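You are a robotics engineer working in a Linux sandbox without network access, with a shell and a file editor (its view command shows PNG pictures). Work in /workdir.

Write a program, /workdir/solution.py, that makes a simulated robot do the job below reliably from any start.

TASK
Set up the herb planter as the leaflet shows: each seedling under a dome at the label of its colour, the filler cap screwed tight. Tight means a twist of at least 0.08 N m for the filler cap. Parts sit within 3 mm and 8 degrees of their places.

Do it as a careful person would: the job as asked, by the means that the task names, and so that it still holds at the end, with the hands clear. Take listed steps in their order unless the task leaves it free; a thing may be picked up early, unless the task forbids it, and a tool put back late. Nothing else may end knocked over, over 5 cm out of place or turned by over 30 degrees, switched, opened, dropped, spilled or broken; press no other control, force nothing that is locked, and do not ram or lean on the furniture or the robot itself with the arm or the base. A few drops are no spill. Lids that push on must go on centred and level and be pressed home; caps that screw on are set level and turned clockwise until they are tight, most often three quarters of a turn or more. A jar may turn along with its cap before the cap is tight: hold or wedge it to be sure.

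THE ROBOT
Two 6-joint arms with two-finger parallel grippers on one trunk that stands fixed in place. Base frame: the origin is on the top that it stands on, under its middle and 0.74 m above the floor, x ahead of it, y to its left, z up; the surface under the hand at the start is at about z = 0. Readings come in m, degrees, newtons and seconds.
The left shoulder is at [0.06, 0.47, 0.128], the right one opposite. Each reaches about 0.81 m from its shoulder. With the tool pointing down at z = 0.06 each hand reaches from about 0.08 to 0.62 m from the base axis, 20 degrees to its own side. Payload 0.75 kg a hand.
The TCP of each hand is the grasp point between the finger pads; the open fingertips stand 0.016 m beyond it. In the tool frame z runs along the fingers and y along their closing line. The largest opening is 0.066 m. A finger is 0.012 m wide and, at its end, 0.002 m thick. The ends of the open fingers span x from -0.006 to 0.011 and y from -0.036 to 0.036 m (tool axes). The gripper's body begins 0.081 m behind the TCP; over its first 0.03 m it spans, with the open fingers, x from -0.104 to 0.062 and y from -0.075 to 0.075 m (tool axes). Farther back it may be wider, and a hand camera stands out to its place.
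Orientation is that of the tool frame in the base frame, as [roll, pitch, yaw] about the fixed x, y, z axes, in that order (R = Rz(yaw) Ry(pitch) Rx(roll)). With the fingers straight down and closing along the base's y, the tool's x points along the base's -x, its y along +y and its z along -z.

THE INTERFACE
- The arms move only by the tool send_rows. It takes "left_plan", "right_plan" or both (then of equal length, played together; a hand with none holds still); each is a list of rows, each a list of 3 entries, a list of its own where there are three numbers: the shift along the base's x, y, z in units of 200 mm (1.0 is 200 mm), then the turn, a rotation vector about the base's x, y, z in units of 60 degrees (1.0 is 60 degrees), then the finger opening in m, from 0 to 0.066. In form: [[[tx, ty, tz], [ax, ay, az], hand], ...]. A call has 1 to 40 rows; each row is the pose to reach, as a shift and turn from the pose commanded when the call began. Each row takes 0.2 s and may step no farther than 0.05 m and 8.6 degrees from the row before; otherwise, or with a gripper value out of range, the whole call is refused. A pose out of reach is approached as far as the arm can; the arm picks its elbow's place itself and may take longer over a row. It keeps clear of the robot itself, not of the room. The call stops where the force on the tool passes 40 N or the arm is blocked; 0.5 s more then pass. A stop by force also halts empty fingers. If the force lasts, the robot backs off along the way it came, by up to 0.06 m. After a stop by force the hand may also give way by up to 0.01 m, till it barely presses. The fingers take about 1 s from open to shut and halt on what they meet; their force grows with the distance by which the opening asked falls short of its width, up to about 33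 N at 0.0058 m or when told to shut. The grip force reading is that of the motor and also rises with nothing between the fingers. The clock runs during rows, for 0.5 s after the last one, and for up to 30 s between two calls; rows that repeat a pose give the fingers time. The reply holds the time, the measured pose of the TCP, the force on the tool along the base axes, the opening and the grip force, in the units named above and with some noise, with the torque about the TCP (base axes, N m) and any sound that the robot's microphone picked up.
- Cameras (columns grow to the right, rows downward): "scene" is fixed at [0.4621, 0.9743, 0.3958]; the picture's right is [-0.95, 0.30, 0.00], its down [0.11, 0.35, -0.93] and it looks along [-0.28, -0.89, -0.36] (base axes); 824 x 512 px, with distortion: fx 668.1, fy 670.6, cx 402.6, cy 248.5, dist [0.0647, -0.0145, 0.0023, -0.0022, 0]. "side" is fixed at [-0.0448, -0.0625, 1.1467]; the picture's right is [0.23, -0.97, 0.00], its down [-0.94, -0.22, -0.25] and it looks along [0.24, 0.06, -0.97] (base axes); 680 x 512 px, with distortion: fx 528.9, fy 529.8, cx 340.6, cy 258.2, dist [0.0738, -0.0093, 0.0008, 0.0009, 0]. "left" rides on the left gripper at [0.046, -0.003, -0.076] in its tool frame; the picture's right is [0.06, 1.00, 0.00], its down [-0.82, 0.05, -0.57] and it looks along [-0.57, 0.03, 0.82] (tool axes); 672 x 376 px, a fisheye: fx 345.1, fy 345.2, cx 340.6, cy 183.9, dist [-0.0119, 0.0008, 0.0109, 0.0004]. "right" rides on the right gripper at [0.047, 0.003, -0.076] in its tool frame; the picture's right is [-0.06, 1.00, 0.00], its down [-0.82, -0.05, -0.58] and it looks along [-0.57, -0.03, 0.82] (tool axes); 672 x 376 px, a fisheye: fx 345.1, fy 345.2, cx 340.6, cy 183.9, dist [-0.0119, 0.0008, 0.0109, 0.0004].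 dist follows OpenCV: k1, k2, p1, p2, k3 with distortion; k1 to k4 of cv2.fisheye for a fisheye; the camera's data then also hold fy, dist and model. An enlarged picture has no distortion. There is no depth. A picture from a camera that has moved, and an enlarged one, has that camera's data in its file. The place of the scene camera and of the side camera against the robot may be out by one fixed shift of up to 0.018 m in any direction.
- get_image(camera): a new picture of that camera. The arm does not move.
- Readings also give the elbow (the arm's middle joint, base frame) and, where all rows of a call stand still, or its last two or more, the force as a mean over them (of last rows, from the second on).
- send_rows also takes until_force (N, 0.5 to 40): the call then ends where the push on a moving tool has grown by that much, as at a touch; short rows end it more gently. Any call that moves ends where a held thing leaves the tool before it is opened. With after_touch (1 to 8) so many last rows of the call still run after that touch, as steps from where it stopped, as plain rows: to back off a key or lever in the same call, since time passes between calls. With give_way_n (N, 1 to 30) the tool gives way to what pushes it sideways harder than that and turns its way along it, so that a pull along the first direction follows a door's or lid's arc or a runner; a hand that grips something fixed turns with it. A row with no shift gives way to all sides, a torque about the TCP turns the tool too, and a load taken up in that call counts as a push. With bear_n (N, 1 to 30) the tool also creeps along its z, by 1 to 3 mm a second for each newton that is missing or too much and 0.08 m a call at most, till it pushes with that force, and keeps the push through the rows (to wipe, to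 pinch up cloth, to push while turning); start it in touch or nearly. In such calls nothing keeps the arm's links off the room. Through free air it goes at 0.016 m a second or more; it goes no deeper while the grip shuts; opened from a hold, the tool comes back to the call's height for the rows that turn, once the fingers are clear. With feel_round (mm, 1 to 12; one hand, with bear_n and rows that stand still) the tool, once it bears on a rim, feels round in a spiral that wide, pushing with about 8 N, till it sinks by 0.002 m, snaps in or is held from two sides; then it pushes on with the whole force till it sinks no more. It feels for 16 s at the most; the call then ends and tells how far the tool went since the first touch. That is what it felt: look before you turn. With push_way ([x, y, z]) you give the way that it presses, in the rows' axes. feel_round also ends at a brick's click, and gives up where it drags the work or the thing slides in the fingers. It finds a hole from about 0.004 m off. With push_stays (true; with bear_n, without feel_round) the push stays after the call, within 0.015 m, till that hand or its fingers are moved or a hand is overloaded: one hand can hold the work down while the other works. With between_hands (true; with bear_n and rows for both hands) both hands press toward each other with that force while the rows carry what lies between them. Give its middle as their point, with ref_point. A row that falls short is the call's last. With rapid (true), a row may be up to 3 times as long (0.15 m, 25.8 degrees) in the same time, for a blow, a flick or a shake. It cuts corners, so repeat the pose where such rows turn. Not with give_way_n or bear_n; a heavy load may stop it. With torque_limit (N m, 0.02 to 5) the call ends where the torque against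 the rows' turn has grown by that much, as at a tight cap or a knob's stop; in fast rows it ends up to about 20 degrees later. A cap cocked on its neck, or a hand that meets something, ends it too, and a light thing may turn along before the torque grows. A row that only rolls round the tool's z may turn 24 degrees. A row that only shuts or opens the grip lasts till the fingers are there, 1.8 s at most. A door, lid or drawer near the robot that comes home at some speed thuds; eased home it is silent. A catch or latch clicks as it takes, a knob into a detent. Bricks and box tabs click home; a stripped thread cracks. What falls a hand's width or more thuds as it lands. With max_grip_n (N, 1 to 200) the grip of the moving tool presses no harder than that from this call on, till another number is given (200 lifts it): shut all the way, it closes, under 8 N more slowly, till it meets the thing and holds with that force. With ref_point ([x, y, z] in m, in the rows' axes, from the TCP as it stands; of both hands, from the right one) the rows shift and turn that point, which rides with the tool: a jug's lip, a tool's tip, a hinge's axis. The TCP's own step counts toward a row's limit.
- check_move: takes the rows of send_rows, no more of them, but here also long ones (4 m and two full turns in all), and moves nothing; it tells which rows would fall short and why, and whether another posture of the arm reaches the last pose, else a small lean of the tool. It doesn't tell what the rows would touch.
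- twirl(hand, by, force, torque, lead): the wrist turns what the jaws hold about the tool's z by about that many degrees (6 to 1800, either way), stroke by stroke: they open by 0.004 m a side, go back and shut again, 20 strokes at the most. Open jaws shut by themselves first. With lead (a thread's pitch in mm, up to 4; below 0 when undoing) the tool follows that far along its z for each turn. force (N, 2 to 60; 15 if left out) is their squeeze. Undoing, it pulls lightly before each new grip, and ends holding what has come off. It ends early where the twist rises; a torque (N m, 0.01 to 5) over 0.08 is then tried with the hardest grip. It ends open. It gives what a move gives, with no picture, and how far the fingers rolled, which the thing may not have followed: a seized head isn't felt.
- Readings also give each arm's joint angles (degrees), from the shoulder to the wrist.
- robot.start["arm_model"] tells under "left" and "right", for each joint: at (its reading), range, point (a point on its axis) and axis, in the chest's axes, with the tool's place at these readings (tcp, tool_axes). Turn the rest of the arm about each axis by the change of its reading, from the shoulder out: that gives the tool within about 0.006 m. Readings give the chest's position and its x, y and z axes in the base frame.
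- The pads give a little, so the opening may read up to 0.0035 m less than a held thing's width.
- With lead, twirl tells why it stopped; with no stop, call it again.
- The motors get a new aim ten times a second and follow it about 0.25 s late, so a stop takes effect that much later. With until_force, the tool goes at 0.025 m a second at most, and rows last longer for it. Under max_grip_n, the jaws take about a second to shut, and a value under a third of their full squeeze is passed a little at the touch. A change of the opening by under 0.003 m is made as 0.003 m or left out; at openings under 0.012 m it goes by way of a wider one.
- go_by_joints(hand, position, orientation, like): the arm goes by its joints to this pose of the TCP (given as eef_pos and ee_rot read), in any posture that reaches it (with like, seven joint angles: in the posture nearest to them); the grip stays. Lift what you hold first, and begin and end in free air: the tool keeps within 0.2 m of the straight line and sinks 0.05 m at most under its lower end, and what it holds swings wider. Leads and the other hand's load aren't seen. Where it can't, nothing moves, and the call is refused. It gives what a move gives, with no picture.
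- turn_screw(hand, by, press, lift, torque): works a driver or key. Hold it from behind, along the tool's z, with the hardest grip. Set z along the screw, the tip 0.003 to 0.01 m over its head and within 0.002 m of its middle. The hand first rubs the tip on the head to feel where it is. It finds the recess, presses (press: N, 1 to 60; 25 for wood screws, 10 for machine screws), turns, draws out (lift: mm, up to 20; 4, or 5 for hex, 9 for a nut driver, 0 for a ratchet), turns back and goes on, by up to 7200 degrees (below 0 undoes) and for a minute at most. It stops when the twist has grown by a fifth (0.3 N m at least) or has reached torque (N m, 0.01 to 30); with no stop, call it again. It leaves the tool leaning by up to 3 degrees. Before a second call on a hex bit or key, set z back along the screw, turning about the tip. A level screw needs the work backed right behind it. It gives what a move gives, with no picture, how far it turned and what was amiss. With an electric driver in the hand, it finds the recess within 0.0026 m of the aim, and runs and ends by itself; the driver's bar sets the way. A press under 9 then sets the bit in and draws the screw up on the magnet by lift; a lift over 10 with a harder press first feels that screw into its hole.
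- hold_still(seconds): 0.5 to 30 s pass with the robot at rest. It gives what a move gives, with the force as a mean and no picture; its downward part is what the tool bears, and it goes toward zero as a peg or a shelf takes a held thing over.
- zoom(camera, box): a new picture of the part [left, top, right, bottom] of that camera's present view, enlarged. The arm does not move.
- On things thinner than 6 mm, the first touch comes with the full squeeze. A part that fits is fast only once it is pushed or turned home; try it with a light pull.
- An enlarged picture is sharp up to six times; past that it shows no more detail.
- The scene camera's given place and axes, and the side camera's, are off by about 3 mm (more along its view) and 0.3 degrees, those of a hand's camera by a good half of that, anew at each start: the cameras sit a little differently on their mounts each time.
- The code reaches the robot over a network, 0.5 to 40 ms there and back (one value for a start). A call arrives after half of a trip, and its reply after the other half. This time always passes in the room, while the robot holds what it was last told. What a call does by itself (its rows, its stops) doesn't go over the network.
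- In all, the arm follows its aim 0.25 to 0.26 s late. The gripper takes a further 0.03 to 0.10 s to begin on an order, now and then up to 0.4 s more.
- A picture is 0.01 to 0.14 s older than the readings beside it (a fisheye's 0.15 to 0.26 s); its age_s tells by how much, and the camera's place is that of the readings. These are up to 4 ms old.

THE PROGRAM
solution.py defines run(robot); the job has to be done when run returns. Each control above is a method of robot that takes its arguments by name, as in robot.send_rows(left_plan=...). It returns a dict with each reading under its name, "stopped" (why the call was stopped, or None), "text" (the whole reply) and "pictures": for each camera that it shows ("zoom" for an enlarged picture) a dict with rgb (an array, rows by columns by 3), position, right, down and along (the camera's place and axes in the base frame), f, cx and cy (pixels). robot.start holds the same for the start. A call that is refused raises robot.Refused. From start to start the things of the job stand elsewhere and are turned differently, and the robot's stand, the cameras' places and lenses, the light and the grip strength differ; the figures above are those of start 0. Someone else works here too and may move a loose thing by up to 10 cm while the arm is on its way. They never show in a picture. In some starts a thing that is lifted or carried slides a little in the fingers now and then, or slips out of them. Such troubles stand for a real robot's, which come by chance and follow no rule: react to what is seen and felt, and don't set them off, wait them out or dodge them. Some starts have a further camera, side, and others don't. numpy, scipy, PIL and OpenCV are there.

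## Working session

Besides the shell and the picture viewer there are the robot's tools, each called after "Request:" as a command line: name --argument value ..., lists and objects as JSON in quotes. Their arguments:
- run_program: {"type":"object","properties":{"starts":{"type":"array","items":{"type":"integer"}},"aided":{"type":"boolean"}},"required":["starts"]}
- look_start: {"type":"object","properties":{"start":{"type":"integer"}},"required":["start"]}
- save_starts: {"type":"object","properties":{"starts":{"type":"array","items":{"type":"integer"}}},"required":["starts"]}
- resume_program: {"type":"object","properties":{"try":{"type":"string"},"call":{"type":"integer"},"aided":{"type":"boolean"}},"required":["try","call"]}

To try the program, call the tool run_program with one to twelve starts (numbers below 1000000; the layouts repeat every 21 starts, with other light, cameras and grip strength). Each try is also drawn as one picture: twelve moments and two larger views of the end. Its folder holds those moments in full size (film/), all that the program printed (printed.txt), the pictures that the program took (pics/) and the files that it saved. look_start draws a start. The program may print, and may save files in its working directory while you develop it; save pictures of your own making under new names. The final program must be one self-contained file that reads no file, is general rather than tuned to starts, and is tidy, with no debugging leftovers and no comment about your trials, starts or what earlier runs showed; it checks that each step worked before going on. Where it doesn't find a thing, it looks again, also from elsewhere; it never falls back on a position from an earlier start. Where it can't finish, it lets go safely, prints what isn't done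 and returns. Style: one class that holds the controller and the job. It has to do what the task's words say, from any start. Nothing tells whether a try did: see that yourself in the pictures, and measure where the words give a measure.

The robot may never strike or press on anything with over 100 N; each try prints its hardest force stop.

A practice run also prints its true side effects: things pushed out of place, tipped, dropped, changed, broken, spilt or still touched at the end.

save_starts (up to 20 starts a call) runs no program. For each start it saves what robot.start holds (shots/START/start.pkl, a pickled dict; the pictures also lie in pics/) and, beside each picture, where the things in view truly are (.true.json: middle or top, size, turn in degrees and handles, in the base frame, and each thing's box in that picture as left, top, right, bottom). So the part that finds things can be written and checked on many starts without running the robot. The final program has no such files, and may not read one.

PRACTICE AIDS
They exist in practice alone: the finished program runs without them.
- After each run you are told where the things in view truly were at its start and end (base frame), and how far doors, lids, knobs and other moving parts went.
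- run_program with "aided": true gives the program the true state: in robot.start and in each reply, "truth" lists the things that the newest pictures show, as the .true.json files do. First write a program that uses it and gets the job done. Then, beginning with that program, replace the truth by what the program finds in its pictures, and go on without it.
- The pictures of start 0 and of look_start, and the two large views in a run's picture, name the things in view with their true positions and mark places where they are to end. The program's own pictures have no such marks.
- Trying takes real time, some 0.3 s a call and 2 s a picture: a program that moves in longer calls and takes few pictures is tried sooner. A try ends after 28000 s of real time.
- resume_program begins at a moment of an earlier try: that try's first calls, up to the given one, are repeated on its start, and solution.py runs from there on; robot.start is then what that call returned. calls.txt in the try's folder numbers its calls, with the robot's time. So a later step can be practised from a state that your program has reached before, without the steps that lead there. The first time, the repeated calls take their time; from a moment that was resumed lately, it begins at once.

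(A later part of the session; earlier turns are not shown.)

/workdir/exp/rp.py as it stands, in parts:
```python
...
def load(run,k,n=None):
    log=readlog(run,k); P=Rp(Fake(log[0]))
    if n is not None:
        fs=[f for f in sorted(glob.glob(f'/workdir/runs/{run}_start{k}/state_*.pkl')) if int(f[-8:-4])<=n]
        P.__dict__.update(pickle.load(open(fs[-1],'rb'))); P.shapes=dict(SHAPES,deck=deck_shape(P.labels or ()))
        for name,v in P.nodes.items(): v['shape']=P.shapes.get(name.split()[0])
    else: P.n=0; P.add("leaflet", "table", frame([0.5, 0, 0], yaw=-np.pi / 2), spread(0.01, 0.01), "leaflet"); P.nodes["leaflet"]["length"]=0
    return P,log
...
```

Request:
run_program --starts '[189,190,191,192,193,194,195,196,197,198,199,200]'

```text
start 189: the program ran to its end; ended at 1219 s after 468 calls; force stops 0; side effects: none; picture: runs/044_start189/film.png
truly, at the start (base frame, m): planter tank middle [0.218, 0.074, 0.035], turned -94.0 degrees; level float middle [0.525, -0.233, 0.045], turned 39.0 degrees; planter deck middle [0.384, 0.065, 0.021], turned -91.0 degrees; planting cup middle [0.071, 0.277, 0.024], turned -131.0 degrees; basil seedling middle [0.31, 0.299, 0.044], turned -90.0 degrees; seedling dome middle [0.275, -0.158, 0.035], turned -106.0 degrees; planting cup middle [0.178, 0.311, 0.024], turned 155.0 degrees; shiso seedling middle [0.328, 0.536, 0.04], turned -144.0 degrees; seedling dome middle [0.171, -0.136, 0.035], turned -81.0 degrees; planting cup middle [0.217, 0.411, 0.024], turned 12.0 degrees; chive seedling middle [0.31, 0.45, 0.044], turned -136.0 degrees; seedling dome middle [0.051, -0.32, 0.035], turned -74.0 degrees; lamp post middle [0.289, -0.376, 0.084], turned -126.0 degrees; lamp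 hood middle [0.423, 0.374, 0.015], turned -91.0 degrees; filler cap middle [0.367, -0.197, 0.008], turned -136.0 degrees; post holder middle [0.289, -0.376, 0.014], turned -126.0 degrees
truly, at the end (base frame, m): planter tank middle [0.219, 0.073, 0.035], turned -94.0 degrees; level float middle [0.249, -0.052, 0.053], turned -54.0 degrees; planter deck middle [0.219, 0.074, 0.085], turned -94.0 degrees; planting cup middle [0.2, -0.01, 0.066], turned -120.0 degrees; basil seedling middle [0.214, 0.158, 0.086], turned -119.0 degrees; seedling dome middle [0.2, -0.009, 0.116], turned -95.0 degrees; planting cup middle [0.213, 0.16, 0.066], turned 134.0 degrees; shiso seedling middle [0.207, 0.073, 0.086], turned 137.0 degrees; seedling dome middle [0.214, 0.159, 0.116], turned 91.0 degrees; planting cup middle [0.207, 0.075, 0.066], turned -7.0 degrees; chive seedling middle [0.2, -0.009, 0.086], turned 146.0 degrees; seedling dome middle [0.207, 0.075, 0.116], turned 72.0 degrees; lamp post middle [0.261, 0.071, 0.159], turned 86.0 degrees; lamp hood middle [0.229, 0.073, 0.228], turned -94.0 degrees; filler cap middle [0.269, 0.197, 0.086], turned -39.0 degrees; post holder middle [0.289, -0.377, 0.014], turned -126.0 degrees
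The planter is set up.
calls 468 real 1217

start 190: the program ran to its end; ended at 1255 s after 480 calls; force stops 0; side effects: none; picture: runs/044_start190/film.png
truly, at the start (base frame, m): planter tank middle [0.254, 0.05, 0.035], turned -86.0 degrees; level float middle [0.135, -0.069, 0.045], turned -35.0 degrees; planter deck middle [0.438, 0.067, 0.021], turned -85.0 degrees; planting cup middle [0.178, 0.299, 0.024], turned -86.0 degrees; basil seedling middle [0.368, 0.281, 0.044], turned -96.0 degrees; seedling dome middle [0.3, -0.162, 0.035], turned -3.0 degrees; planting cup middle [0.264, 0.344, 0.024], turned 24.0 degrees; shiso seedling middle [0.388, 0.513, 0.04], turned 109.0 degrees; seedling dome middle [0.227, -0.258, 0.035], turned -90.0 degrees; planting cup middle [0.306, 0.55, 0.024], turned -101.0 degrees; chive seedling middle [0.375, 0.356, 0.044], turned -26.0 degrees; seedling dome middle [0.238, -0.388, 0.035], turned 39.0 degrees; lamp post middle [0.464, -0.325, 0.084], turned -116.0 degrees; lamp hood middle [0.513, 0.475, 0.015], turned -86.0 degrees; filler cap middle [0.468, -0.24, 0.008], turned 89.0 degrees; post holder middle [0.464, -0.325, 0.014], turned -116.0 degrees
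truly, at the end (base frame, m): planter tank middle [0.255, 0.049, 0.035], turned -86.0 degrees; level float middle [0.303, -0.072, 0.053], turned -46.0 degrees; planter deck middle [0.254, 0.048, 0.085], turned -86.0 degrees; planting cup middle [0.242, 0.048, 0.066], turned -67.0 degrees; basil seedling middle [0.238, 0.131, 0.086], turned -137.0 degrees; seedling dome middle [0.248, -0.038, 0.116], turned 17.0 degrees; planting cup middle [0.237, 0.132, 0.066], turned -18.0 degrees; shiso seedling middle [0.243, 0.048, 0.086], turned 37.0 degrees; seedling dome middle [0.242, 0.048, 0.116], turned 94.0 degrees; planting cup middle [0.249, -0.038, 0.066], turned 26.0 degrees; chive seedling middle [0.249, -0.039, 0.086], turned 143.0 degrees; seedling dome middle [0.237, 0.132, 0.116], turned -77.0 degrees; lamp post middle [0.297, 0.051, 0.159], turned -86.0 degrees; lamp hood middle [0.265, 0.049, 0.228], turned -86.0 degrees; filler cap middle [0.287, 0.177, 0.086], turned -11.0 degrees; seedling holder middle [0.375, 0.356, 0.012], turned -96.0 degrees
The planter is set up.
calls 480 real 1260

start 191: the program ran to its end; ended at 1294 s after 489 calls; force stops 0; side effects: none; picture: runs/044_start191/film.png
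truly, at the start (base frame, m): planter tank middle [0.185, 0.01, 0.035], turned -90.0 degrees; level float middle [0.503, -0.29, 0.045], turned 100.0 degrees; planter deck middle [0.424, -0.035, 0.021], turned -80.0 degrees; planting cup middle [0.27, 0.453, 0.024], turned -95.0 degrees; basil seedling middle [0.366, 0.168, 0.04], turned -104.0 degrees; seedling dome middle [0.248, -0.188, 0.035], turned -87.0 degrees; planting cup middle [0.079, 0.306, 0.024], turned 133.0 degrees; shiso seedling middle [0.372, 0.392, 0.044], turned -50.0 degrees; seedling dome middle [0.211, -0.274, 0.035], turned -5.0 degrees; planting cup middle [0.17, 0.292, 0.024], turned -84.0 degrees; chive seedling middle [0.378, 0.317, 0.044], turned -15.0 degrees; seedling dome middle [0.147, -0.355, 0.035], turned 49.0 degrees; lamp post middle [0.33, -0.413, 0.084], turned -123.0 degrees; lamp hood middle [0.518, 0.417, 0.015], turned -88.0 degrees; filler cap middle [0.35, -0.25, 0.008], turned -124.0 degrees; post holder middle [0.33, -0.413, 0.014], turned -123.0 degrees
truly, at the end (base frame, m): planter tank middle [0.186, 0.009, 0.035], turned -91.0 degrees; level float middle [0.223, -0.115, 0.053], turned 128.0 degrees; planter deck middle [0.186, 0.008, 0.085], turned -91.0 degrees; planting cup middle [0.173, -0.077, 0.066], turned -21.0 degrees; basil seedling middle [0.175, 0.091, 0.086], turned -109.0 degrees; seedling dome middle [0.173, -0.077, 0.116], turned -74.0 degrees; planting cup middle [0.174, 0.008, 0.066], turned 177.0 degrees; shiso seedling middle [0.174, 0.008, 0.086], turned -115.0 degrees; seedling dome middle [0.176, 0.093, 0.116], turned 175.0 degrees; planting cup middle [0.175, 0.093, 0.066], turned -85.0 degrees; chive seedling middle [0.173,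 -0.078, 0.086], turned 74.0 degrees; seedling dome middle [0.174, 0.008, 0.116], turned 168.0 degrees; lamp post middle [0.228, 0.007, 0.159], turned 89.0 degrees; lamp hood middle [0.196, 0.008, 0.228], turned -91.0 degrees; filler cap middle [0.228, 0.133, 0.086], turned -109.0 degrees; post holder middle [0.329, -0.414, 0.014], turned -123.0 degrees
The planter is set up.
calls 489 real 1267

start 192: the program ran to its end; ended at 1293 s after 490 calls; force stops 0; side effects: none; picture: runs/044_start192/film.png
truly, at the start (base frame, m): planter tank middle [0.284, -0.068, 0.035], turned -93.0 degrees; level float middle [0.435, -0.293, 0.045], turned 37.0 degrees; planter deck middle [0.45, -0.05, 0.021], turned -92.0 degrees; planting cup middle [0.089, 0.112, 0.024], turned 129.0 degrees; basil seedling middle [0.174, 0.103, 0.04], turned 98.0 degrees; seedling dome middle [0.114, -0.246, 0.035], turned 17.0 degrees; planting cup middle [0.223, 0.18, 0.024], turned -98.0 degrees; shiso seedling middle [0.339, 0.363, 0.044], turned -50.0 degrees; seedling dome middle [0.248, -0.347, 0.035], turned 170.0 degrees; planting cup middle [0.214, 0.391, 0.024], turned 125.0 degrees; chive seedling middle [0.346, 0.288, 0.044], turned -15.0 degrees; seedling dome middle [0.22, -0.463, 0.035], turned 149.0 degrees; lamp post middle [0.449, -0.389, 0.084], turned -74.0 degrees; lamp hood middle [0.561, 0.314, 0.015], turned 2.0 degrees; filler cap middle [0.352, -0.32, 0.008], turned 59.0 degrees; seedling holder middle [0.346, 0.288, 0.012], turned -85.0 degrees
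truly, at the end (base frame, m): planter tank middle [0.284, -0.069, 0.035], turned -93.0 degrees; level float middle [0.317, -0.194, 0.053], turned 20.0 degrees; planter deck middle [0.284, -0.069, 0.085], turned -93.0 degrees; planting cup middle [0.268, -0.153, 0.066], turned -112.0 degrees; basil seedling middle [0.277, 0.017, 0.086], turned 109.0 degrees; seedling dome middle [0.269, -0.153, 0.116], turned -1.0 degrees; planting cup middle [0.272, -0.069, 0.066], turned 93.0 degrees; shiso seedling middle [0.273, -0.07, 0.086], turned 113.0 degrees; seedling dome middle [0.277, 0.016, 0.116], turned 62.0 degrees; planting cup middle [0.277, 0.017, 0.066], turned 92.0 degrees; chive seedling middle [0.268, -0.154, 0.086], turned 132.0 degrees; seedling dome middle [0.273, -0.068, 0.116], turned -153.0 degrees; lamp post middle [0.326, -0.071, 0.159], turned 87.0 degrees; lamp hood middle [0.295, -0.07, 0.228], turned -93.0 degrees; filler cap middle [0.332, 0.055, 0.086], turned 101.0 degrees; seedling holder middle [0.346, 0.288, 0.012], turned -85.0 degrees
The planter is set up.
calls 490 real 1261

start 193: the program ran to its end; ended at 1208 s after 468 calls; force stops 0; side effects: none; picture: runs/044_start193/film.png
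truly, at the start (base frame, m): planter tank middle [0.175, -0.021, 0.035], turned 106.0 degrees; level float middle [0.447, -0.395, 0.045], turned -35.0 degrees; planter deck middle [0.401, -0.071, 0.021], turned -87.0 degrees; planting cup middle [0.117, 0.22, 0.024], turned -64.0 degrees; basil seedling middle [0.338, 0.149, 0.044], turned -93.0 degrees; seedling dome middle [0.215, -0.247, 0.035], turned 33.0 degrees; planting cup middle [0.155, 0.361, 0.024], turned 86.0 degrees; shiso seedling middle [0.445, 0.328, 0.04], turned 164.0 degrees; seedling dome middle [0.303, -0.311, 0.035], turned 84.0 degrees; planting cup middle [0.227, 0.275, 0.024], turned -76.0 degrees; chive seedling middle [0.342, 0.224, 0.044], turned -23.0 degrees; seedling dome middle [0.208, -0.373, 0.035], turned 152.0 degrees; lamp post middle [0.341, -0.514, 0.084], turned -55.0 degrees; lamp hood middle [0.567, 0.302, 0.015], turned 85.0 degrees; filler cap middle [0.384, -0.385, 0.008], turned -162.0 degrees; seedling holder middle [0.342, 0.224, 0.012], turned -93.0 degrees
truly, at the end (base frame, m): planter tank middle [0.176, -0.02, 0.035], turned 107.0 degrees; level float middle [0.103, 0.087, 0.053], turned -123.0 degrees; planter deck middle [0.176, -0.02, 0.085], turned 107.0 degrees; planting cup middle [0.188, -0.016, 0.066], turned -16.0 degrees; basil seedling middle [0.213, -0.097, 0.086], turned 29.0 degrees; seedling dome middle [0.212, -0.096, 0.116], turned 50.0 degrees; planting cup middle [0.164, 0.065, 0.066], turned 72.0 degrees; shiso seedling middle [0.188, -0.017, 0.086], turned 101.0 degrees; seedling dome middle [0.163, 0.066, 0.116], turned -16.0 degrees; planting cup middle [0.212, -0.096, 0.066], turned 90.0 degrees; chive seedling middle [0.164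, 0.064, 0.086], turned -51.0 degrees; seedling dome middle [0.188, -0.016, 0.116], turned -161.0 degrees; lamp post middle [0.136, -0.031, 0.159], turned 107.0 degrees; lamp hood middle [0.166, -0.023, 0.228], turned 107.0 degrees; filler cap middle [0.173, -0.152, 0.086], turned 82.0 degrees; post holder middle [0.34, -0.514, 0.014], turned -55.0 degrees
the left arm was stopped: stopped in row 35 (left hand): the held thing left the tool; the commanded pose is now the measured one
The planter is set up.
calls 468 real 1246

start 194: the program ran to its end; ended at 1196 s after 479 calls; force stops 0; side effects: none; picture: runs/044_start194/film.png
truly, at the start (base frame, m): planter tank middle [0.207, 0.088, 0.035], turned -83.0 degrees; level float middle [0.288, -0.206, 0.045], turned -47.0 degrees; planter deck middle [0.41, -0.026, 0.021], turned -97.0 degrees; planting cup middle [0.101, 0.309, 0.024], turned -108.0 degrees; basil seedling middle [0.325, 0.326, 0.044], turned -87.0 degrees; seedling dome middle [0.169, -0.218, 0.035], turned -4.0 degrees; planting cup middle [0.23, 0.369, 0.024], turned -111.0 degrees; shiso seedling middle [0.317, 0.476, 0.044], turned -52.0 degrees; seedling dome middle [0.059, -0.323, 0.035], turned 33.0 degrees; planting cup middle [0.21, 0.525, 0.024], turned -58.0 degrees; chive seedling middle [0.321, 0.401, 0.044], turned -17.0 degrees; seedling dome middle [0.289, -0.347, 0.035], turned 88.0 degrees; lamp post middle [0.394, -0.319, 0.084], turned -103.0 degrees; lamp hood middle [0.434, 0.285, 0.015], turned -96.0 degrees; filler cap middle [0.25, -0.13, 0.008], turned -165.0 degrees; post holder middle [0.394, -0.319, 0.014], turned -103.0 degrees
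truly, at the end (base frame, m): planter tank middle [0.207, 0.088, 0.035], turned -83.0 degrees; level float middle [0.261, -0.029, 0.053], turned -25.0 degrees; planter deck middle [0.207, 0.089, 0.085], turned -83.0 degrees; planting cup middle [0.205, 0.003, 0.066], turned -101.0 degrees; basil seedling middle [0.185, 0.17, 0.086], turned -125.0 degrees; seedling dome middle [0.205, 0.003, 0.116], turned 3.0 degrees; planting cup middle [0.185, 0.171, 0.066], turned -149.0 degrees; shiso seedling middle [0.195, 0.087, 0.086], turned -120.0 degrees; seedling dome middle [0.195, 0.088, 0.116], turned 175.0 degrees; planting cup middle [0.195, 0.088, 0.066], turned -97.0 degrees; chive seedling middle [0.205, 0.001, 0.086], turned -70.0 degrees; seedling dome middle [0.186, 0.172, 0.116], turned -115.0 degrees; lamp post middle [0.248, 0.094, 0.159], turned 97.0 degrees; lamp hood middle [0.217, 0.091, 0.228], turned -83.0 degrees; filler cap middle [0.232, 0.219, 0.086], turned -68.0 degrees; seedling holder middle [0.321, 0.402, 0.012], turned -87.0 degrees
The planter is set up.
calls 479 real 1152

start 195: the program ran to its end; ended at 1393 s after 537 calls; force stops 0; side effects: none; picture: runs/044_start195/film.png
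truly, at the start (base frame, m): planter tank middle [0.26, 0.03, 0.035], turned -83.0 degrees; level float middle [0.418, -0.129, 0.045], turned 155.0 degrees; planter deck middle [0.432, 0.066, 0.021], turned -87.0 degrees; planting cup middle [0.209, 0.294, 0.024], turned 22.0 degrees; basil seedling middle [0.337, 0.303, 0.044], turned -90.0 degrees; seedling dome middle [0.305, -0.201, 0.035], turned 1.0 degrees; planting cup middle [0.086, 0.339, 0.024], turned 105.0 degrees; shiso seedling middle [0.418, 0.549, 0.04], turned 53.0 degrees; seedling dome middle [0.049, -0.125, 0.035], turned -95.0 degrees; planting cup middle [0.271, 0.554, 0.024], turned 92.0 degrees; chive seedling middle [0.337, 0.378, 0.044], turned -20.0 degrees; seedling dome middle [0.281, -0.303, 0.035], turned 166.0 degrees; lamp post middle [0.392, -0.332, 0.084], turned -76.0 degrees; lamp hood middle [0.544, 0.384, 0.015], turned -11.0 degrees; filler cap middle [0.445, -0.22, 0.008], turned -3.0 degrees; seedling holder middle [0.337, 0.378, 0.012], turned -90.0 degrees
truly, at the end (base frame, m): planter tank middle [0.26, 0.03, 0.035], turned -84.0 degrees; level float middle [0.312, -0.09, 0.053], turned 161.0 degrees; planter deck middle [0.26, 0.03, 0.085], turned -84.0 degrees; planting cup middle [0.239, 0.114, 0.066], turned -2.0 degrees; basil seedling middle [0.24, 0.112, 0.086], turned -129.0 degrees; seedling dome middle [0.259, -0.056, 0.116], turned 22.0 degrees; planting cup middle [0.248, 0.029, 0.066], turned 156.0 degrees; shiso seedling middle [0.249, 0.027, 0.086], turned -31.0 degrees; seedling dome middle [0.248, 0.029, 0.116], turned 105.0 degrees; planting cup middle [0.258, -0.056, 0.066], turned -63.0 degrees; chive seedling middle [0.258, -0.057, 0.086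], turned 72.0 degrees; seedling dome middle [0.239, 0.114, 0.116], turned 6.0 degrees; lamp post middle [0.302, 0.034, 0.159], turned 96.0 degrees; lamp hood middle [0.271, 0.031, 0.228], turned -84.0 degrees; filler cap middle [0.287, 0.16, 0.086], turned -88.0 degrees; seedling holder middle [0.337, 0.378, 0.012], turned -90.0 degrees
the cup 3 is not where it was
The planter is set up.
calls 537 real 1371

start 196: the program ran to its end; ended at 1388 s after 521 calls; force stops 0; side effects: none; picture: runs/044_start196/film.png
truly, at the start (base frame, m): planter tank middle [0.189, -0.105, 0.035], turned -80.0 degrees; level float middle [0.337, -0.444, 0.045], turned -82.0 degrees; planter deck middle [0.426, -0.158, 0.021], turned -88.0 degrees; planting cup middle [0.286, 0.144, 0.024], turned -95.0 degrees; basil seedling middle [0.361, 0.046, 0.04], turned -32.0 degrees; seedling dome middle [0.175, -0.339, 0.035], turned -55.0 degrees; planting cup middle [0.216, 0.367, 0.024], turned -15.0 degrees; shiso seedling middle [0.258, 0.268, 0.04], turned 15.0 degrees; seedling dome middle [0.242, -0.45, 0.035], turned -2.0 degrees; planting cup middle [0.465, 0.041, 0.024], turned -92.0 degrees; chive seedling middle [0.149, 0.225, 0.04], turned -68.0 degrees; seedling dome middle [0.206, -0.591, 0.035], turned 162.0 degrees; lamp post middle [0.352, -0.51, 0.084], turned -87.0 degrees; lamp hood middle [0.55, 0.276, 0.015], turned 8.0 degrees; filler cap middle [0.401, -0.378, 0.008], turned 6.0 degrees; seedling holder middle [0.36, 0.224, 0.012], turned -90.0 degrees
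truly, at the end (base frame, m): planter tank middle [0.189, -0.105, 0.035], turned -80.0 degrees; level float middle [0.249, -0.22, 0.053], turned 4.0 degrees; planter deck middle [0.189, -0.106, 0.085], turned -80.0 degrees; planting cup middle [0.178, -0.107, 0.066], turned 110.0 degrees; basil seedling middle [0.163, -0.027, 0.086], turned -51.0 degrees; seedling dome middle [0.164, -0.025, 0.116], turned -29.0 degrees; planting cup middle [0.163, -0.025, 0.066], turned -64.0 degrees; shiso seedling middle [0.179, -0.108, 0.086], turned -170.0 degrees; seedling dome middle [0.179, -0.107, 0.116], turned 68.0 degrees; planting cup middle [0.192, -0.192, 0.066], turned 99.0 degrees; chive seedling middle [0.192, -0.192, 0.086], turned -12.0 degrees; seedling dome middle [0.193, -0.192, 0.116], turned -97.0 degrees; lamp post middle [0.231, -0.099, 0.159], turned -80.0 degrees; lamp hood middle [0.2, -0.104, 0.228], turned -80.0 degrees; filler cap middle [0.207, 0.025, 0.086], turned 165.0 degrees; post holder middle [0.353, -0.51, 0.014], turned -87.0 degrees
the cap is not where it was
The planter is set up.
calls 521 real 1346

start 197: the program ran to its end; ended at 1183 s after 466 calls; force stops 0; side effects: none; picture: runs/044_start197/film.png
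truly, at the start (base frame, m): planter tank middle [0.193, 0.01, 0.035], turned -71.0 degrees; level float middle [0.326, -0.294, 0.045], turned -144.0 degrees; planter deck middle [0.417, 0.016, 0.021], turned -93.0 degrees; planting cup middle [0.14, 0.237, 0.024], turned 118.0 degrees; basil seedling middle [0.376, 0.266, 0.044], turned -92.0 degrees; seedling dome middle [0.233, -0.239, 0.035], turned -84.0 degrees; planting cup middle [0.166, 0.332, 0.024], turned 19.0 degrees; shiso seedling middle [0.326, 0.501, 0.04], turned 160.0 degrees; seedling dome middle [0.043, -0.292, 0.035], turned 76.0 degrees; planting cup middle [0.273, 0.241, 0.024], turned -115.0 degrees; chive seedling middle [0.378, 0.341, 0.044], turned -22.0 degrees; seedling dome middle [0.366, -0.43, 0.035], turned 169.0 degrees; lamp post middle [0.463, -0.343, 0.084], turned -73.0 degrees; lamp hood middle [0.562, 0.316, 0.015], turned -168.0 degrees; filler cap middle [0.394, -0.23, 0.008], turned -59.0 degrees; seedling holder middle [0.378, 0.341, 0.012], turned -92.0 degrees
truly, at the end (base frame, m): planter tank middle [0.193, 0.009, 0.035], turned -71.0 degrees; level float middle [0.27, -0.095, 0.053], turned -109.0 degrees; planter deck middle [0.192, 0.009, 0.085], turned -71.0 degrees; planting cup middle [0.182, 0.005, 0.066], turned 77.0 degrees; basil seedling middle [0.154, 0.085, 0.086], turned -137.0 degrees; seedling dome middle [0.182, 0.006, 0.116], turned -66.0 degrees; planting cup middle [0.209, -0.075, 0.066], turned 156.0 degrees; shiso seedling middle [0.182, 0.005, 0.086], turned 88.0 degrees; seedling dome middle [0.209, -0.075, 0.116], turned 50.0 degrees; planting cup middle [0.154, 0.086, 0.066], turned -142.0 degrees; chive seedling middle [0.209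, -0.075, 0.086], turned 86.0 degrees; seedling dome middle [0.154, 0.086, 0.116], turned 98.0 degrees; lamp post middle [0.232, 0.023, 0.159], turned 109.0 degrees; lamp hood middle [0.203, 0.013, 0.228], turned -71.0 degrees; filler cap middle [0.191, 0.142, 0.086], turned 4.0 degrees; seedling holder middle [0.378, 0.341, 0.012], turned -92.0 degrees
The planter is set up.
calls 466 real 1165

start 198: the program ran to its end; ended at 1266 s after 492 calls; force stops 0; side effects: none; picture: runs/044_start198/film.png
truly, at the start (base frame, m): planter tank middle [0.241, -0.072, 0.035], turned -101.0 degrees; level float middle [0.362, -0.439, 0.045], turned 142.0 degrees; planter deck middle [0.422, -0.158, 0.021], turned -91.0 degrees; planting cup middle [0.192, 0.223, 0.024], turned -145.0 degrees; basil seedling middle [0.475, 0.084, 0.04], turned -54.0 degrees; seedling dome middle [0.108, -0.305, 0.035], turned -176.0 degrees; planting cup middle [0.271, 0.401, 0.024], turned 74.0 degrees; shiso seedling middle [0.34, 0.3, 0.044], turned -62.0 degrees; seedling dome middle [0.292, -0.345, 0.035], turned -149.0 degrees; planting cup middle [0.081, 0.32, 0.024], turned -164.0 degrees; chive seedling middle [0.33, 0.225, 0.044], turned -27.0 degrees; seedling dome middle [0.245, -0.491, 0.035], turned -10.0 degrees; lamp post middle [0.459, -0.473, 0.084], turned -70.0 degrees; lamp hood middle [0.469, 0.283, 0.015], turned 90.0 degrees; filler cap middle [0.413, -0.367, 0.008], turned -116.0 degrees; planter leaflet middle [0.649, -0.105, 0.133], turned -90.0 degrees
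truly, at the end (base frame, m): planter tank middle [0.241, -0.073, 0.035], turned -101.0 degrees; level float middle [0.256, -0.201, 0.053], turned 176.0 degrees; planter deck middle [0.241, -0.073, 0.085], turned -101.0 degrees; planting cup middle [0.229, -0.071, 0.066], turned 54.0 degrees; basil seedling middle [0.247, 0.011, 0.086], turned -6.0 degrees; seedling dome middle [0.229, -0.071, 0.116], turned 173.0 degrees; planting cup middle [0.246, 0.012, 0.066], turned 18.0 degrees; shiso seedling middle [0.23, -0.073, 0.086], turned 91.0 degrees; seedling dome middle [0.247, 0.013, 0.116], turned 95.0 degrees; planting cup middle [0.213, -0.155, 0.066], turned 49.0 degrees; chive seedling middle [0.213, -0.156, 0.086], turned 140.0 degrees; seedling dome middle [0.213, -0.155, 0.116], turned 54.0 degrees; lamp post middle [0.282, -0.082, 0.159], turned -101.0 degrees; lamp hood middle [0.252, -0.075, 0.228], turned -101.0 degrees; filler cap middle [0.306, 0.042, 0.086], turned -98.0 degrees; post holder middle [0.459, -0.473, 0.014], turned -70.0 degrees
The planter is set up.
calls 492 real 1228

start 199: the program ran to its end; ended at 1350 s after 522 calls; force stops 0; side effects: none; picture: runs/044_start199/film.png
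truly, at the start (base frame, m): planter tank middle [0.271, -0.09, 0.035], turned -91.0 degrees; level float middle [0.357, -0.327, 0.045], turned 176.0 degrees; planter deck middle [0.446, -0.114, 0.021], turned -94.0 degrees; planting cup middle [0.145, 0.073, 0.024], turned 155.0 degrees; basil seedling middle [0.36, 0.149, 0.044], turned -90.0 degrees; seedling dome middle [0.279, -0.304, 0.035], turned -94.0 degrees; planting cup middle [0.274, 0.156, 0.024], turned 2.0 degrees; shiso seedling middle [0.409, 0.377, 0.04], turned -85.0 degrees; seedling dome middle [0.132, -0.269, 0.035], turned -113.0 degrees; planting cup middle [0.075, 0.228, 0.024], turned -93.0 degrees; chive seedling middle [0.27, 0.26, 0.04], turned -151.0 degrees; seedling dome middle [0.249, -0.408, 0.035], turned 13.0 degrees; lamp post middle [0.48, -0.474, 0.084], turned -101.0 degrees; lamp hood middle [0.471, 0.218, 0.015], turned 91.0 degrees; filler cap middle [0.373, -0.395, 0.008], turned 16.0 degrees; seedling holder middle [0.36, 0.224, 0.012], turned -90.0 degrees
truly, at the end (base frame, m): planter tank middle [0.271, -0.09, 0.035], turned -91.0 degrees; level float middle [0.308, -0.214, 0.053], turned -171.0 degrees; planter deck middle [0.271, -0.09, 0.085], turned -91.0 degrees; planting cup middle [0.258, -0.174, 0.066], turned -103.0 degrees; basil seedling middle [0.262, -0.006, 0.086], turned -108.0 degrees; seedling dome middle [0.259, -0.09, 0.116], turned -66.0 degrees; planting cup middle [0.26, -0.09, 0.066], turned 165.0 degrees; shiso seedling middle [0.26, -0.092, 0.086], turned 18.0 degrees; seedling dome middle [0.259, -0.175, 0.116], turned -130.0 degrees; planting cup middle [0.261, -0.005, 0.066], turned -66.0 degrees; chive seedling middle [0.259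, -0.174, 0.086], turned 163.0 degrees; seedling dome middle [0.262, -0.005, 0.116], turned -169.0 degrees; lamp post middle [0.313, -0.091, 0.159], turned -91.0 degrees; lamp hood middle [0.282, -0.09, 0.228], turned -91.0 degrees; filler cap middle [0.314, 0.035, 0.086], turned 104.0 degrees; post holder middle [0.48, -0.474, 0.014], turned -101.0 degrees
The planter is set up.
calls 522 real 1283

start 200: the program ran to its end; ended at 1299 s after 498 calls; force stops 0; side effects: none; picture: runs/044_start200/film.png
truly, at the start (base frame, m): planter tank middle [0.286, 0.014, 0.035], turned -90.0 degrees; level float middle [0.075, -0.279, 0.045], turned 97.0 degrees; planter deck middle [0.445, -0.016, 0.021], turned -95.0 degrees; planting cup middle [0.166, 0.128, 0.024], turned -27.0 degrees; basil seedling middle [0.294, 0.235, 0.04], turned 9.0 degrees; seedling dome middle [0.108, -0.202, 0.035], turned 68.0 degrees; planting cup middle [0.199, 0.278, 0.024], turned 40.0 degrees; shiso seedling middle [0.371, 0.503, 0.04], turned -58.0 degrees; seedling dome middle [0.26, -0.214, 0.035], turned 88.0 degrees; planting cup middle [0.213, 0.484, 0.024], turned -156.0 degrees; chive seedling middle [0.378, 0.316, 0.044], turned -22.0 degrees; seedling dome middle [0.279, -0.422, 0.035], turned 175.0 degrees; lamp post middle [0.486, -0.341, 0.084], turned -90.0 degrees; lamp hood middle [0.488, 0.372, 0.015], turned -92.0 degrees; filler cap middle [0.285, -0.298, 0.008], turned 148.0 degrees; seedling holder middle [0.378, 0.316, 0.012], turned -92.0 degrees
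truly, at the end (base frame, m): planter tank middle [0.286, 0.013, 0.035], turned -90.0 degrees; level float middle [0.326, -0.11, 0.053], turned 68.0 degrees; planter deck middle [0.287, 0.013, 0.085], turned -90.0 degrees; planting cup middle [0.274, -0.072, 0.066], turned 153.0 degrees; basil seedling middle [0.275, 0.097, 0.086], turned -5.0 degrees; seedling dome middle [0.275, 0.013, 0.116], turned -96.0 degrees; planting cup middle [0.275, 0.097, 0.066], turned 41.0 degrees; shiso seedling middle [0.275, 0.012, 0.086], turned -118.0 degrees; seedling dome middle [0.275, 0.098, 0.116], turned -32.0 degrees; planting cup middle [0.275, 0.013, 0.066], turned 68.0 degrees; chive seedling middle [0.275, -0.071, 0.086], turned 99.0 degrees; seedling dome middle [0.274, -0.071, 0.116], turned -140.0 degrees; lamp post middle [0.329, 0.013, 0.159], turned 90.0 degrees; lamp hood middle [0.297, 0.013, 0.228], turned -90.0 degrees; filler cap middle [0.328, 0.139, 0.086], turned 43.0 degrees; seedling holder middle [0.378, 0.316, 0.012], turned -92.0 degrees
The planter is set up.
calls 498 real 1254
```

```bash
cd /workdir && W=400 python3 exp/ev.py 044; python3 exp/stats.py 044 | cut -c1-200; n=$(grep -n "STATE before green" runs/044_start195/dev.txt | cut -d: -f1); awk -v n=$n 'NR>n && NR<n+140' runs/044_start195/dev.txt | grep -E "OVER|steer|grip|DONE|green|STATE" | cut -c1-170 | head -32
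```

```text
== 189 43 MISSING ['sleeve', 'post'] | 420 WIGGLE post 0.9000
== 190 44 MISSING ['sleeve', 'post'] | 101 WIGGLE deck 0.9000
== 191 43 MISSING ['sleeve', 'cup 3', 'post'] | 86 FOUND cup 3 [277 450 0] | 475 WIGGLE hood 0.9000 | 476 WIGGLE hood 1.8000
== 192 44 MISSING ['sleeve', 'post'] | 125 WIGGLE cap 0.9000
== 193 45 MISSING ['tank', 'sleeve', 'post'] | 239 !left row 35 (left hand): held thing left tool | 240 DROPPED cup 3 [169 82 133] | 249 FOUND fallen cup 3 [178 81 78]
== 194 44 MISSING ['sleeve', 'post']
== 195 44 MISSING ['sleeve', 'cup 3', 'post'] | 88 FOUND cup 3 [274 552 -0] | 144 WIGGLE deck 0.9000 | 290 !cup 3 lost | 396 WIGGLE yellow 0.9000 | 397 WIGGLE yellow 1.8000
== 196 44 MISSING ['sleeve', 'post'] | 113 !cap lost
== 197 45 MISSING ['sleeve', 'post']
== 198 44 MISSING ['sleeve', 'dome 3', 'post'] | 54 FOUND dome 3 [240 -492 0]
== 199 44 MISSING ['sleeve', 'cup 3', 'post'] | 67 FOUND cup 3 [140 70 -0] | 116 WIGGLE deck 0.9000
== 200 44 MISSING ['sleeve', 'cup 3', 'post'] | 65 FOUND cup 3 [164 130 -0] | 451 WIGGLE post 0.9000
float 12 lag [0.4 1.2 2.9] end [-0.6 -0.2  0.1] doubt 24 [0.34 0.44] side 1.0 proud [0.1 0.1 0.1] tilt 0.4 wig
deck  12 lag [0.3 1.3 2.2] end [-0.6  0.   2.6] doubt 36 [0.56 0.79] side 0.5 proud [0.2 0.3 0.3] tilt 0.2 wig 190:101 195:144 199:116
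cap   17 lag [0.5 0.9 1.3] end [-0.8  0.4  3.3] doubt 24 [0.32 0.42] side 0.4 proud [-3.6 -3.5 -3.5] tilt 0.6 wig 192:125
cup   36 lag [0.3 1.2 2.2] end [-1.3 -0.   0.6] doubt 72 [0.31 0.35] side 1.3 proud [0.4 0.4 0.4] tilt 0.4 wig
seed  41 lag [0.3 1.7 3. ] end [-0.6  0.2  2.5] doubt 89 [0.42 1.34] side 1.4 proud [0.4 0.4 0.6] tilt 0.9 wig 195:396 195:397
dome  36 lag [-0.3  1.   2.5] end [-1.6 -0.3  0.3] doubt 75 [0.4 1.5] side 1.3 proud [0.2 0.2 0.4] tilt 0.8 wig
post  12 lag [0.2 3.1 4.3] end [-0.4  0.6  1.5] doubt 39 [0.45 2.68] side 0.7 proud [0.2 0.2 0.2] tilt 0.5 wig 189:420 189:424 200:451
hood  16 lag [-0.2  0.8  1.3] end [-0.2  1.   1.6] doubt 38 [0.61 0.92] side 0.6 proud [0.7 0.7 0.8] tilt 1.7 wig 191:475 191:476
deck 98%/0.96 tank 99%/1.00 hood 95%/0.95 seed 99%/0.78 tray 99%/0.99 cup 95%/0.91 cap 99%/0.96 stand 98%/0.97 float 100%/0.96 dome 95%/0.90 post 100%/0.93 sleeve 100%/0.79
 312   842   822 PLAN green left lean 0 w 38 z 51 cost 0.0 None
 315   857   831     green   True sh 0.87 len  49 shown 1.00 chi  0.1 d [-0.15  0.11  0.06] [ 0.01  0.02 -0.00] 
 316   859   834 grip left 0.0582 width 58.2
 317   861   834 steer left free miss [ 0.01  0.59  0.05] rot [ 0.01  0.01  0.04] z 105.3
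 318   861   836     green   True sh 0.86 len  54 shown 0.82 chi  0.6 d [-0.03  0.18  0.17] [-0.04  0.06  0.00] 
 319   864   839 steer left touch miss [ 0.24  0.75  0.10] rot [-0.01 -0.19  0.01] z 67.3
 320   866   840 grip left 0.0000 width 36.9
 321   869   842 steer left free miss [ 0.07  0.86  1.18] rot [-0.02 -0.31 -0.16] z 125.5
 323   877   853     green   True sh 0.68 len  73 shown 0.95 chi  2.5 d [-0.50  0.13 -0.33] [-0.56  0.10  0.00] 
 324   881   857 steer left free miss [ 0.93 -0.35  0.08] rot [ 0.01  0.13  0.02] z 128.4
 325   881   859     green   True sh 0.74 len  69 shown 0.68 chi  1.5 d [-0.16  0.34  0.27] [ 0.05  0.12  0.00] 
 325   881   859 doubt cup 1 green 0.45
 325   881   859 doubt cup 1 green 0.45
 326   883   861 steer left free miss [-0.26 -0.42 -0.60] rot [ 0.04  0.24  0.14] z 122.3
 326   883   861 OVER green cup 1 [-0.15  0.41 13.59  0.10 -0.22  0.14]  | 
 327   885   863 steer left touch miss [-0.57  0.19  0.00] rot [-0.05  0.05 -0.13] z 114.3
 327   885   863 lower green 0.0050 0.0050
 328   886   865 steer left touch miss [-0.90  0.97 -2.81] rot [-0.04  0.46 -0.09] z 106.3
 328   886   865 lower green -0.0030 -0.0002
 329   888   867 grip left 0.0582 width 57.9
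 330   890   868 steer left free miss [ 0.01 -0.28  1.22] rot [ 0.04 -0.14 -0.04] z 163.7
 331   892   869 grip left 0.0660 width 66.0
 332   892   872     green   True sh 0.82 len  36 shown 0.48 chi  1.0 d [ 0.37  0.39  0.66] [-0.25  0.35 -0.00] 
 332   892   872 DONE green [ 0.96  0.40  0.03] [-0.35  0.37  0.00] None
 332   892   872 STATE before purple 332
 335   904   883 grip left 0.0582 width 57.9
 336   905   884 steer left free miss [ 0.20  0.35 -0.42] rot [-0.08  0.11 -0.10] z 101.5
 338   908   887 steer left touch miss [ 0.04  0.67  0.01] rot [-0.10  0.00 -0.16] z 63.4
 339   910   889 grip left 0.0000 width 36.6
 340   913   891 steer left free miss [ 1.32  0.46  1.90] rot [ 0.19 -0.21 -0.14] z 121.5
 344   930   908 steer left free miss [-1.01 -0.09  0.40] rot [ 0.16 -0.13 -0.14] z 128.2
 346   932   912 steer left free miss [-0.21  0.72 -2.24] rot [ 0.15  0.13 -0.11] z 122.1
```

```bash
cd /workdir && cat exp/dry.py | cut -c1-240; cat exp/rp.py | cut -c1-200 | head -30; python3 - <<'EOF'
import json,glob,collections,numpy as np
D=collections.defaultdict(list)
for k in range(20):
    seen={}
    for f in glob.glob(f'/workdir/shots/{k}/pics/*.true.json'):
        for t in json.load(open(f))['things']: seen[(t['name'],tuple(t['centre']))]=t
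    for t in seen.values(): D[t['name']].append([*t['centre'][:2],t['yaw']])
for n,v in D.items():
    v=np.array(v); print(n.ljust(18),len(v),'x',v[:,0].min(),v[:,0].max(),'y',v[:,1].min(),v[:,1].max(),*(['yaw',np.sort(v[:,2]).astype(int)] if n in('planter tank','planter deck','planter leaflet') else []))
EOF
```

```text
# dry run: a perfect robot with blank pictures, to catch coding errors
import sys,os,pickle
os.chdir('/workdir/tmp'); exec(open('/workdir/solution.py').read())
class R:
    class Refused(Exception): pass
    def __init__(s,k):
        import json,glob
        s.start=pickle.load(open(f'/workdir/shots/{k}/start.pkl','rb')); s.T={h:read_frame(s.start,h) for h in HANDS}; s.w={h:.066 for h in HANDS}
        out=[]
        for f in sorted(glob.glob(f'/workdir/shots/{k}/pics/*.true.json')):
            for t in json.load(open(f))['things']:
                if not any(u['name']==t['name'] and np.allclose(u['centre'],t['centre'],atol=.003) for u in out): out.append(t)
        s.start['truth']=out; s.M={h:inv(s.T[h])@camera_frame(s.start['pictures'][h]) for h in HANDS}
    def reply(s):
        r=dict(stopped=None,text='',t=0,left_ft_torque=0,right_ft_torque=0,left_contact_force=0,right_contact_force=0)
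        for h in HANDS: r.update({h+'_eef_pos':s.T[h][:3,3],h+'_ee_rot':Rotation.from_matrix(s.T[h][:3,:3]).as_euler('xyz',degrees=True),h+'_grip_width':s.w[h]})
        return r
    def send_rows(s,**k):
        for h in HANDS:
            if h+'_plan' in k:
                rows=k[h+'_plan']; p,Q=np.zeros(3),np.eye(3); assert len(rows)<=40
                for a,b,c in rows:
                    P,W=np.array(a)*.2,rot(np.array(b)*60*DEG); assert np.linalg.norm(P-p)<=.05 and np.linalg.norm(rotvec(W@Q.T))<=8.6*DEG; p,Q=P,W
                s.T[h]=frame(s.T[h][:3,3]+p,Q@s.T[h][:3,:3]); s.w[h]=c or D.cur
        return dict(s.reply(),stopped='torque' if 'torque_limit' in k and np.random.rand()<.3 else None)
    def twirl(s,**k): return s.reply()
    def get_image(s,camera):
        C=s.T[camera]@s.M[camera]; return dict(text='',pictures={camera:dict(s.start['pictures'][camera],position=C[:3,3],right=C[:3,0],down=C[:3,1],along=C[:3,2])})
    def zoom(s,camera,box): return dict(text='',pictures=dict(zoom=s.get_image(camera)['pictures'][camera]))
class Dry(Dev):
    def track(s,view,name,leeway=None): return True
    def search(s,view,name):
        kind=name.split()[0]; c=[t for t in s.truth if KIND.get(t['name'])==kind.replace('stand','post')]; t=c[min(len(c)-1,int(name[-1])-1 if ' ' in name else 0)]
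        s.add(name,'table',truthT(t),spread(1,1),kind)
    def find_leaflet(s,view):
        lf=pickle.load(open('/workdir/exp/leaf.pkl','rb'))[int(sys.argv[1])]; s.k=getattr(s,'k',0)+1
        if s.k>3: s.nodes['leaflet'].update(pose=frame([lf[1],lf[2],0],yaw=lf[3]),length=100)
    def proven(s,*a): return True
    def read_labels(s,view): s.labels=list(HERBS)
    def find_sleeve(s,view): super().find_sleeve(view); s.add("sleeve","tank",seat(STEM_HOLE,0),spread(.1,.1),"sleeve")
    def find_post(s,view): super().find_post(view); s.search(view,'post')
    def screw_cap(s): super().screw_cap(); return True
    def leads(s,hand,q): return np.zeros(6),np.zeros(6)
    def doubt(s,a,b): return 1e-4,0.
    def learn_leads(s,*a): pass
    def close_on(s,hand,name,grip): s.cur=grip['width']; super().close_on(hand,name,grip)
D=Dry(R(int(sys.argv[1]))); D.run()
# passive replay helpers:  P,log=load('010',9[,state]);  for n,view in views(P,log,a,b): ...
import sys,pickle,glob,os
exec(''.join(open(f).read() for f in sorted(glob.glob('/workdir/src/[a-z]_*.py'))))
np.set_printoptions(precision=2,suppress=True,linewidth=200)
def readlog(run,k):
    f=open(f'/workdir/runs/{run}_start{k}/log.pkl','rb'); out=[]
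    while True:
        try: out.append(pickle.load(f))
        except EOFError: return out
class Fake:
    def __init__(s,start): s.start=start
class Rp(Planter):
    def call(s,control,**a): return s.pending
def load(run,k,n=None):
    log=readlog(run,k); P=Rp(Fake(log[0]))
    if n is not None:
        fs=[f for f in sorted(glob.glob(f'/workdir/runs/{run}_start{k}/state_*.pkl')) if int(f[-8:-4])<=n]
        P.__dict__.update(pickle.load(open(fs[-1],'rb'))); P.shapes=dict(SHAPES,deck=deck_shape(P.labels or ()))
        for name,v in P.nodes.items(): v['shape']=P.shapes.get(name.split()[0])
    else: P.n=0; P.add("leaflet", "table", frame([0.5, 0, 0], yaw=-np.pi / 2), spread(0.01, 0.01), "leaflet"); P.nodes["leaflet"]["length"]=0
    return P,log
def views(P,log,upto):
    for r in log:
        if P.n<r['n']<=upto:
            if 'left_eef_pos' in r: P.read(r)
            elif r['control'] in('get_image','zoom'):
                P.pending=r; P.truth=r.get('truth'); h=r['args']['camera']
                yield r['n'],(P.look(h) if r['control']=='get_image' else P.look(h,np.array([.3,0,0])))
    P.n=upto
def overlay(view,found,pad=25,size=330,label=''):
planter tank       20 x 0.175 0.286 y -0.105 0.088 yaw [-104 -101  -99  -94  -93  -93  -91  -90  -90  -90  -86  -86  -83  -83
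  -80  -71   87   93   94  106]
level float        20 x 0.075 0.525 y -0.46 -0.069
planter deck       20 x 0.384 0.45 y -0.158 0.067 yaw [-97 -96 -95 -94 -93 -93 -92 -91 -91 -91 -91 -88 -87 -87 -87 -85 -85 -80
  90  95]
planting cup       60 x 0.054 0.465 y 0.041 0.554
basil seedling     20 x 0.161 0.475 y 0.046 0.326
seedling dome      60 x 0.043 0.453 y -0.601 -0.125
shiso seedling     20 x 0.125 0.445 y 0.168 0.549
chive seedling     20 x 0.149 0.381 y 0.216 0.45
lamp post          20 x 0.289 0.498 y -0.514 -0.253
lamp hood          20 x 0.423 0.633 y 0.218 0.475
filler cap         20 x 0.18 0.48 y -0.395 -0.13
post holder        4 x 0.289 0.464 y -0.413 -0.319
seedling holder    16 x 0.33 0.381 y 0.218 0.378
```

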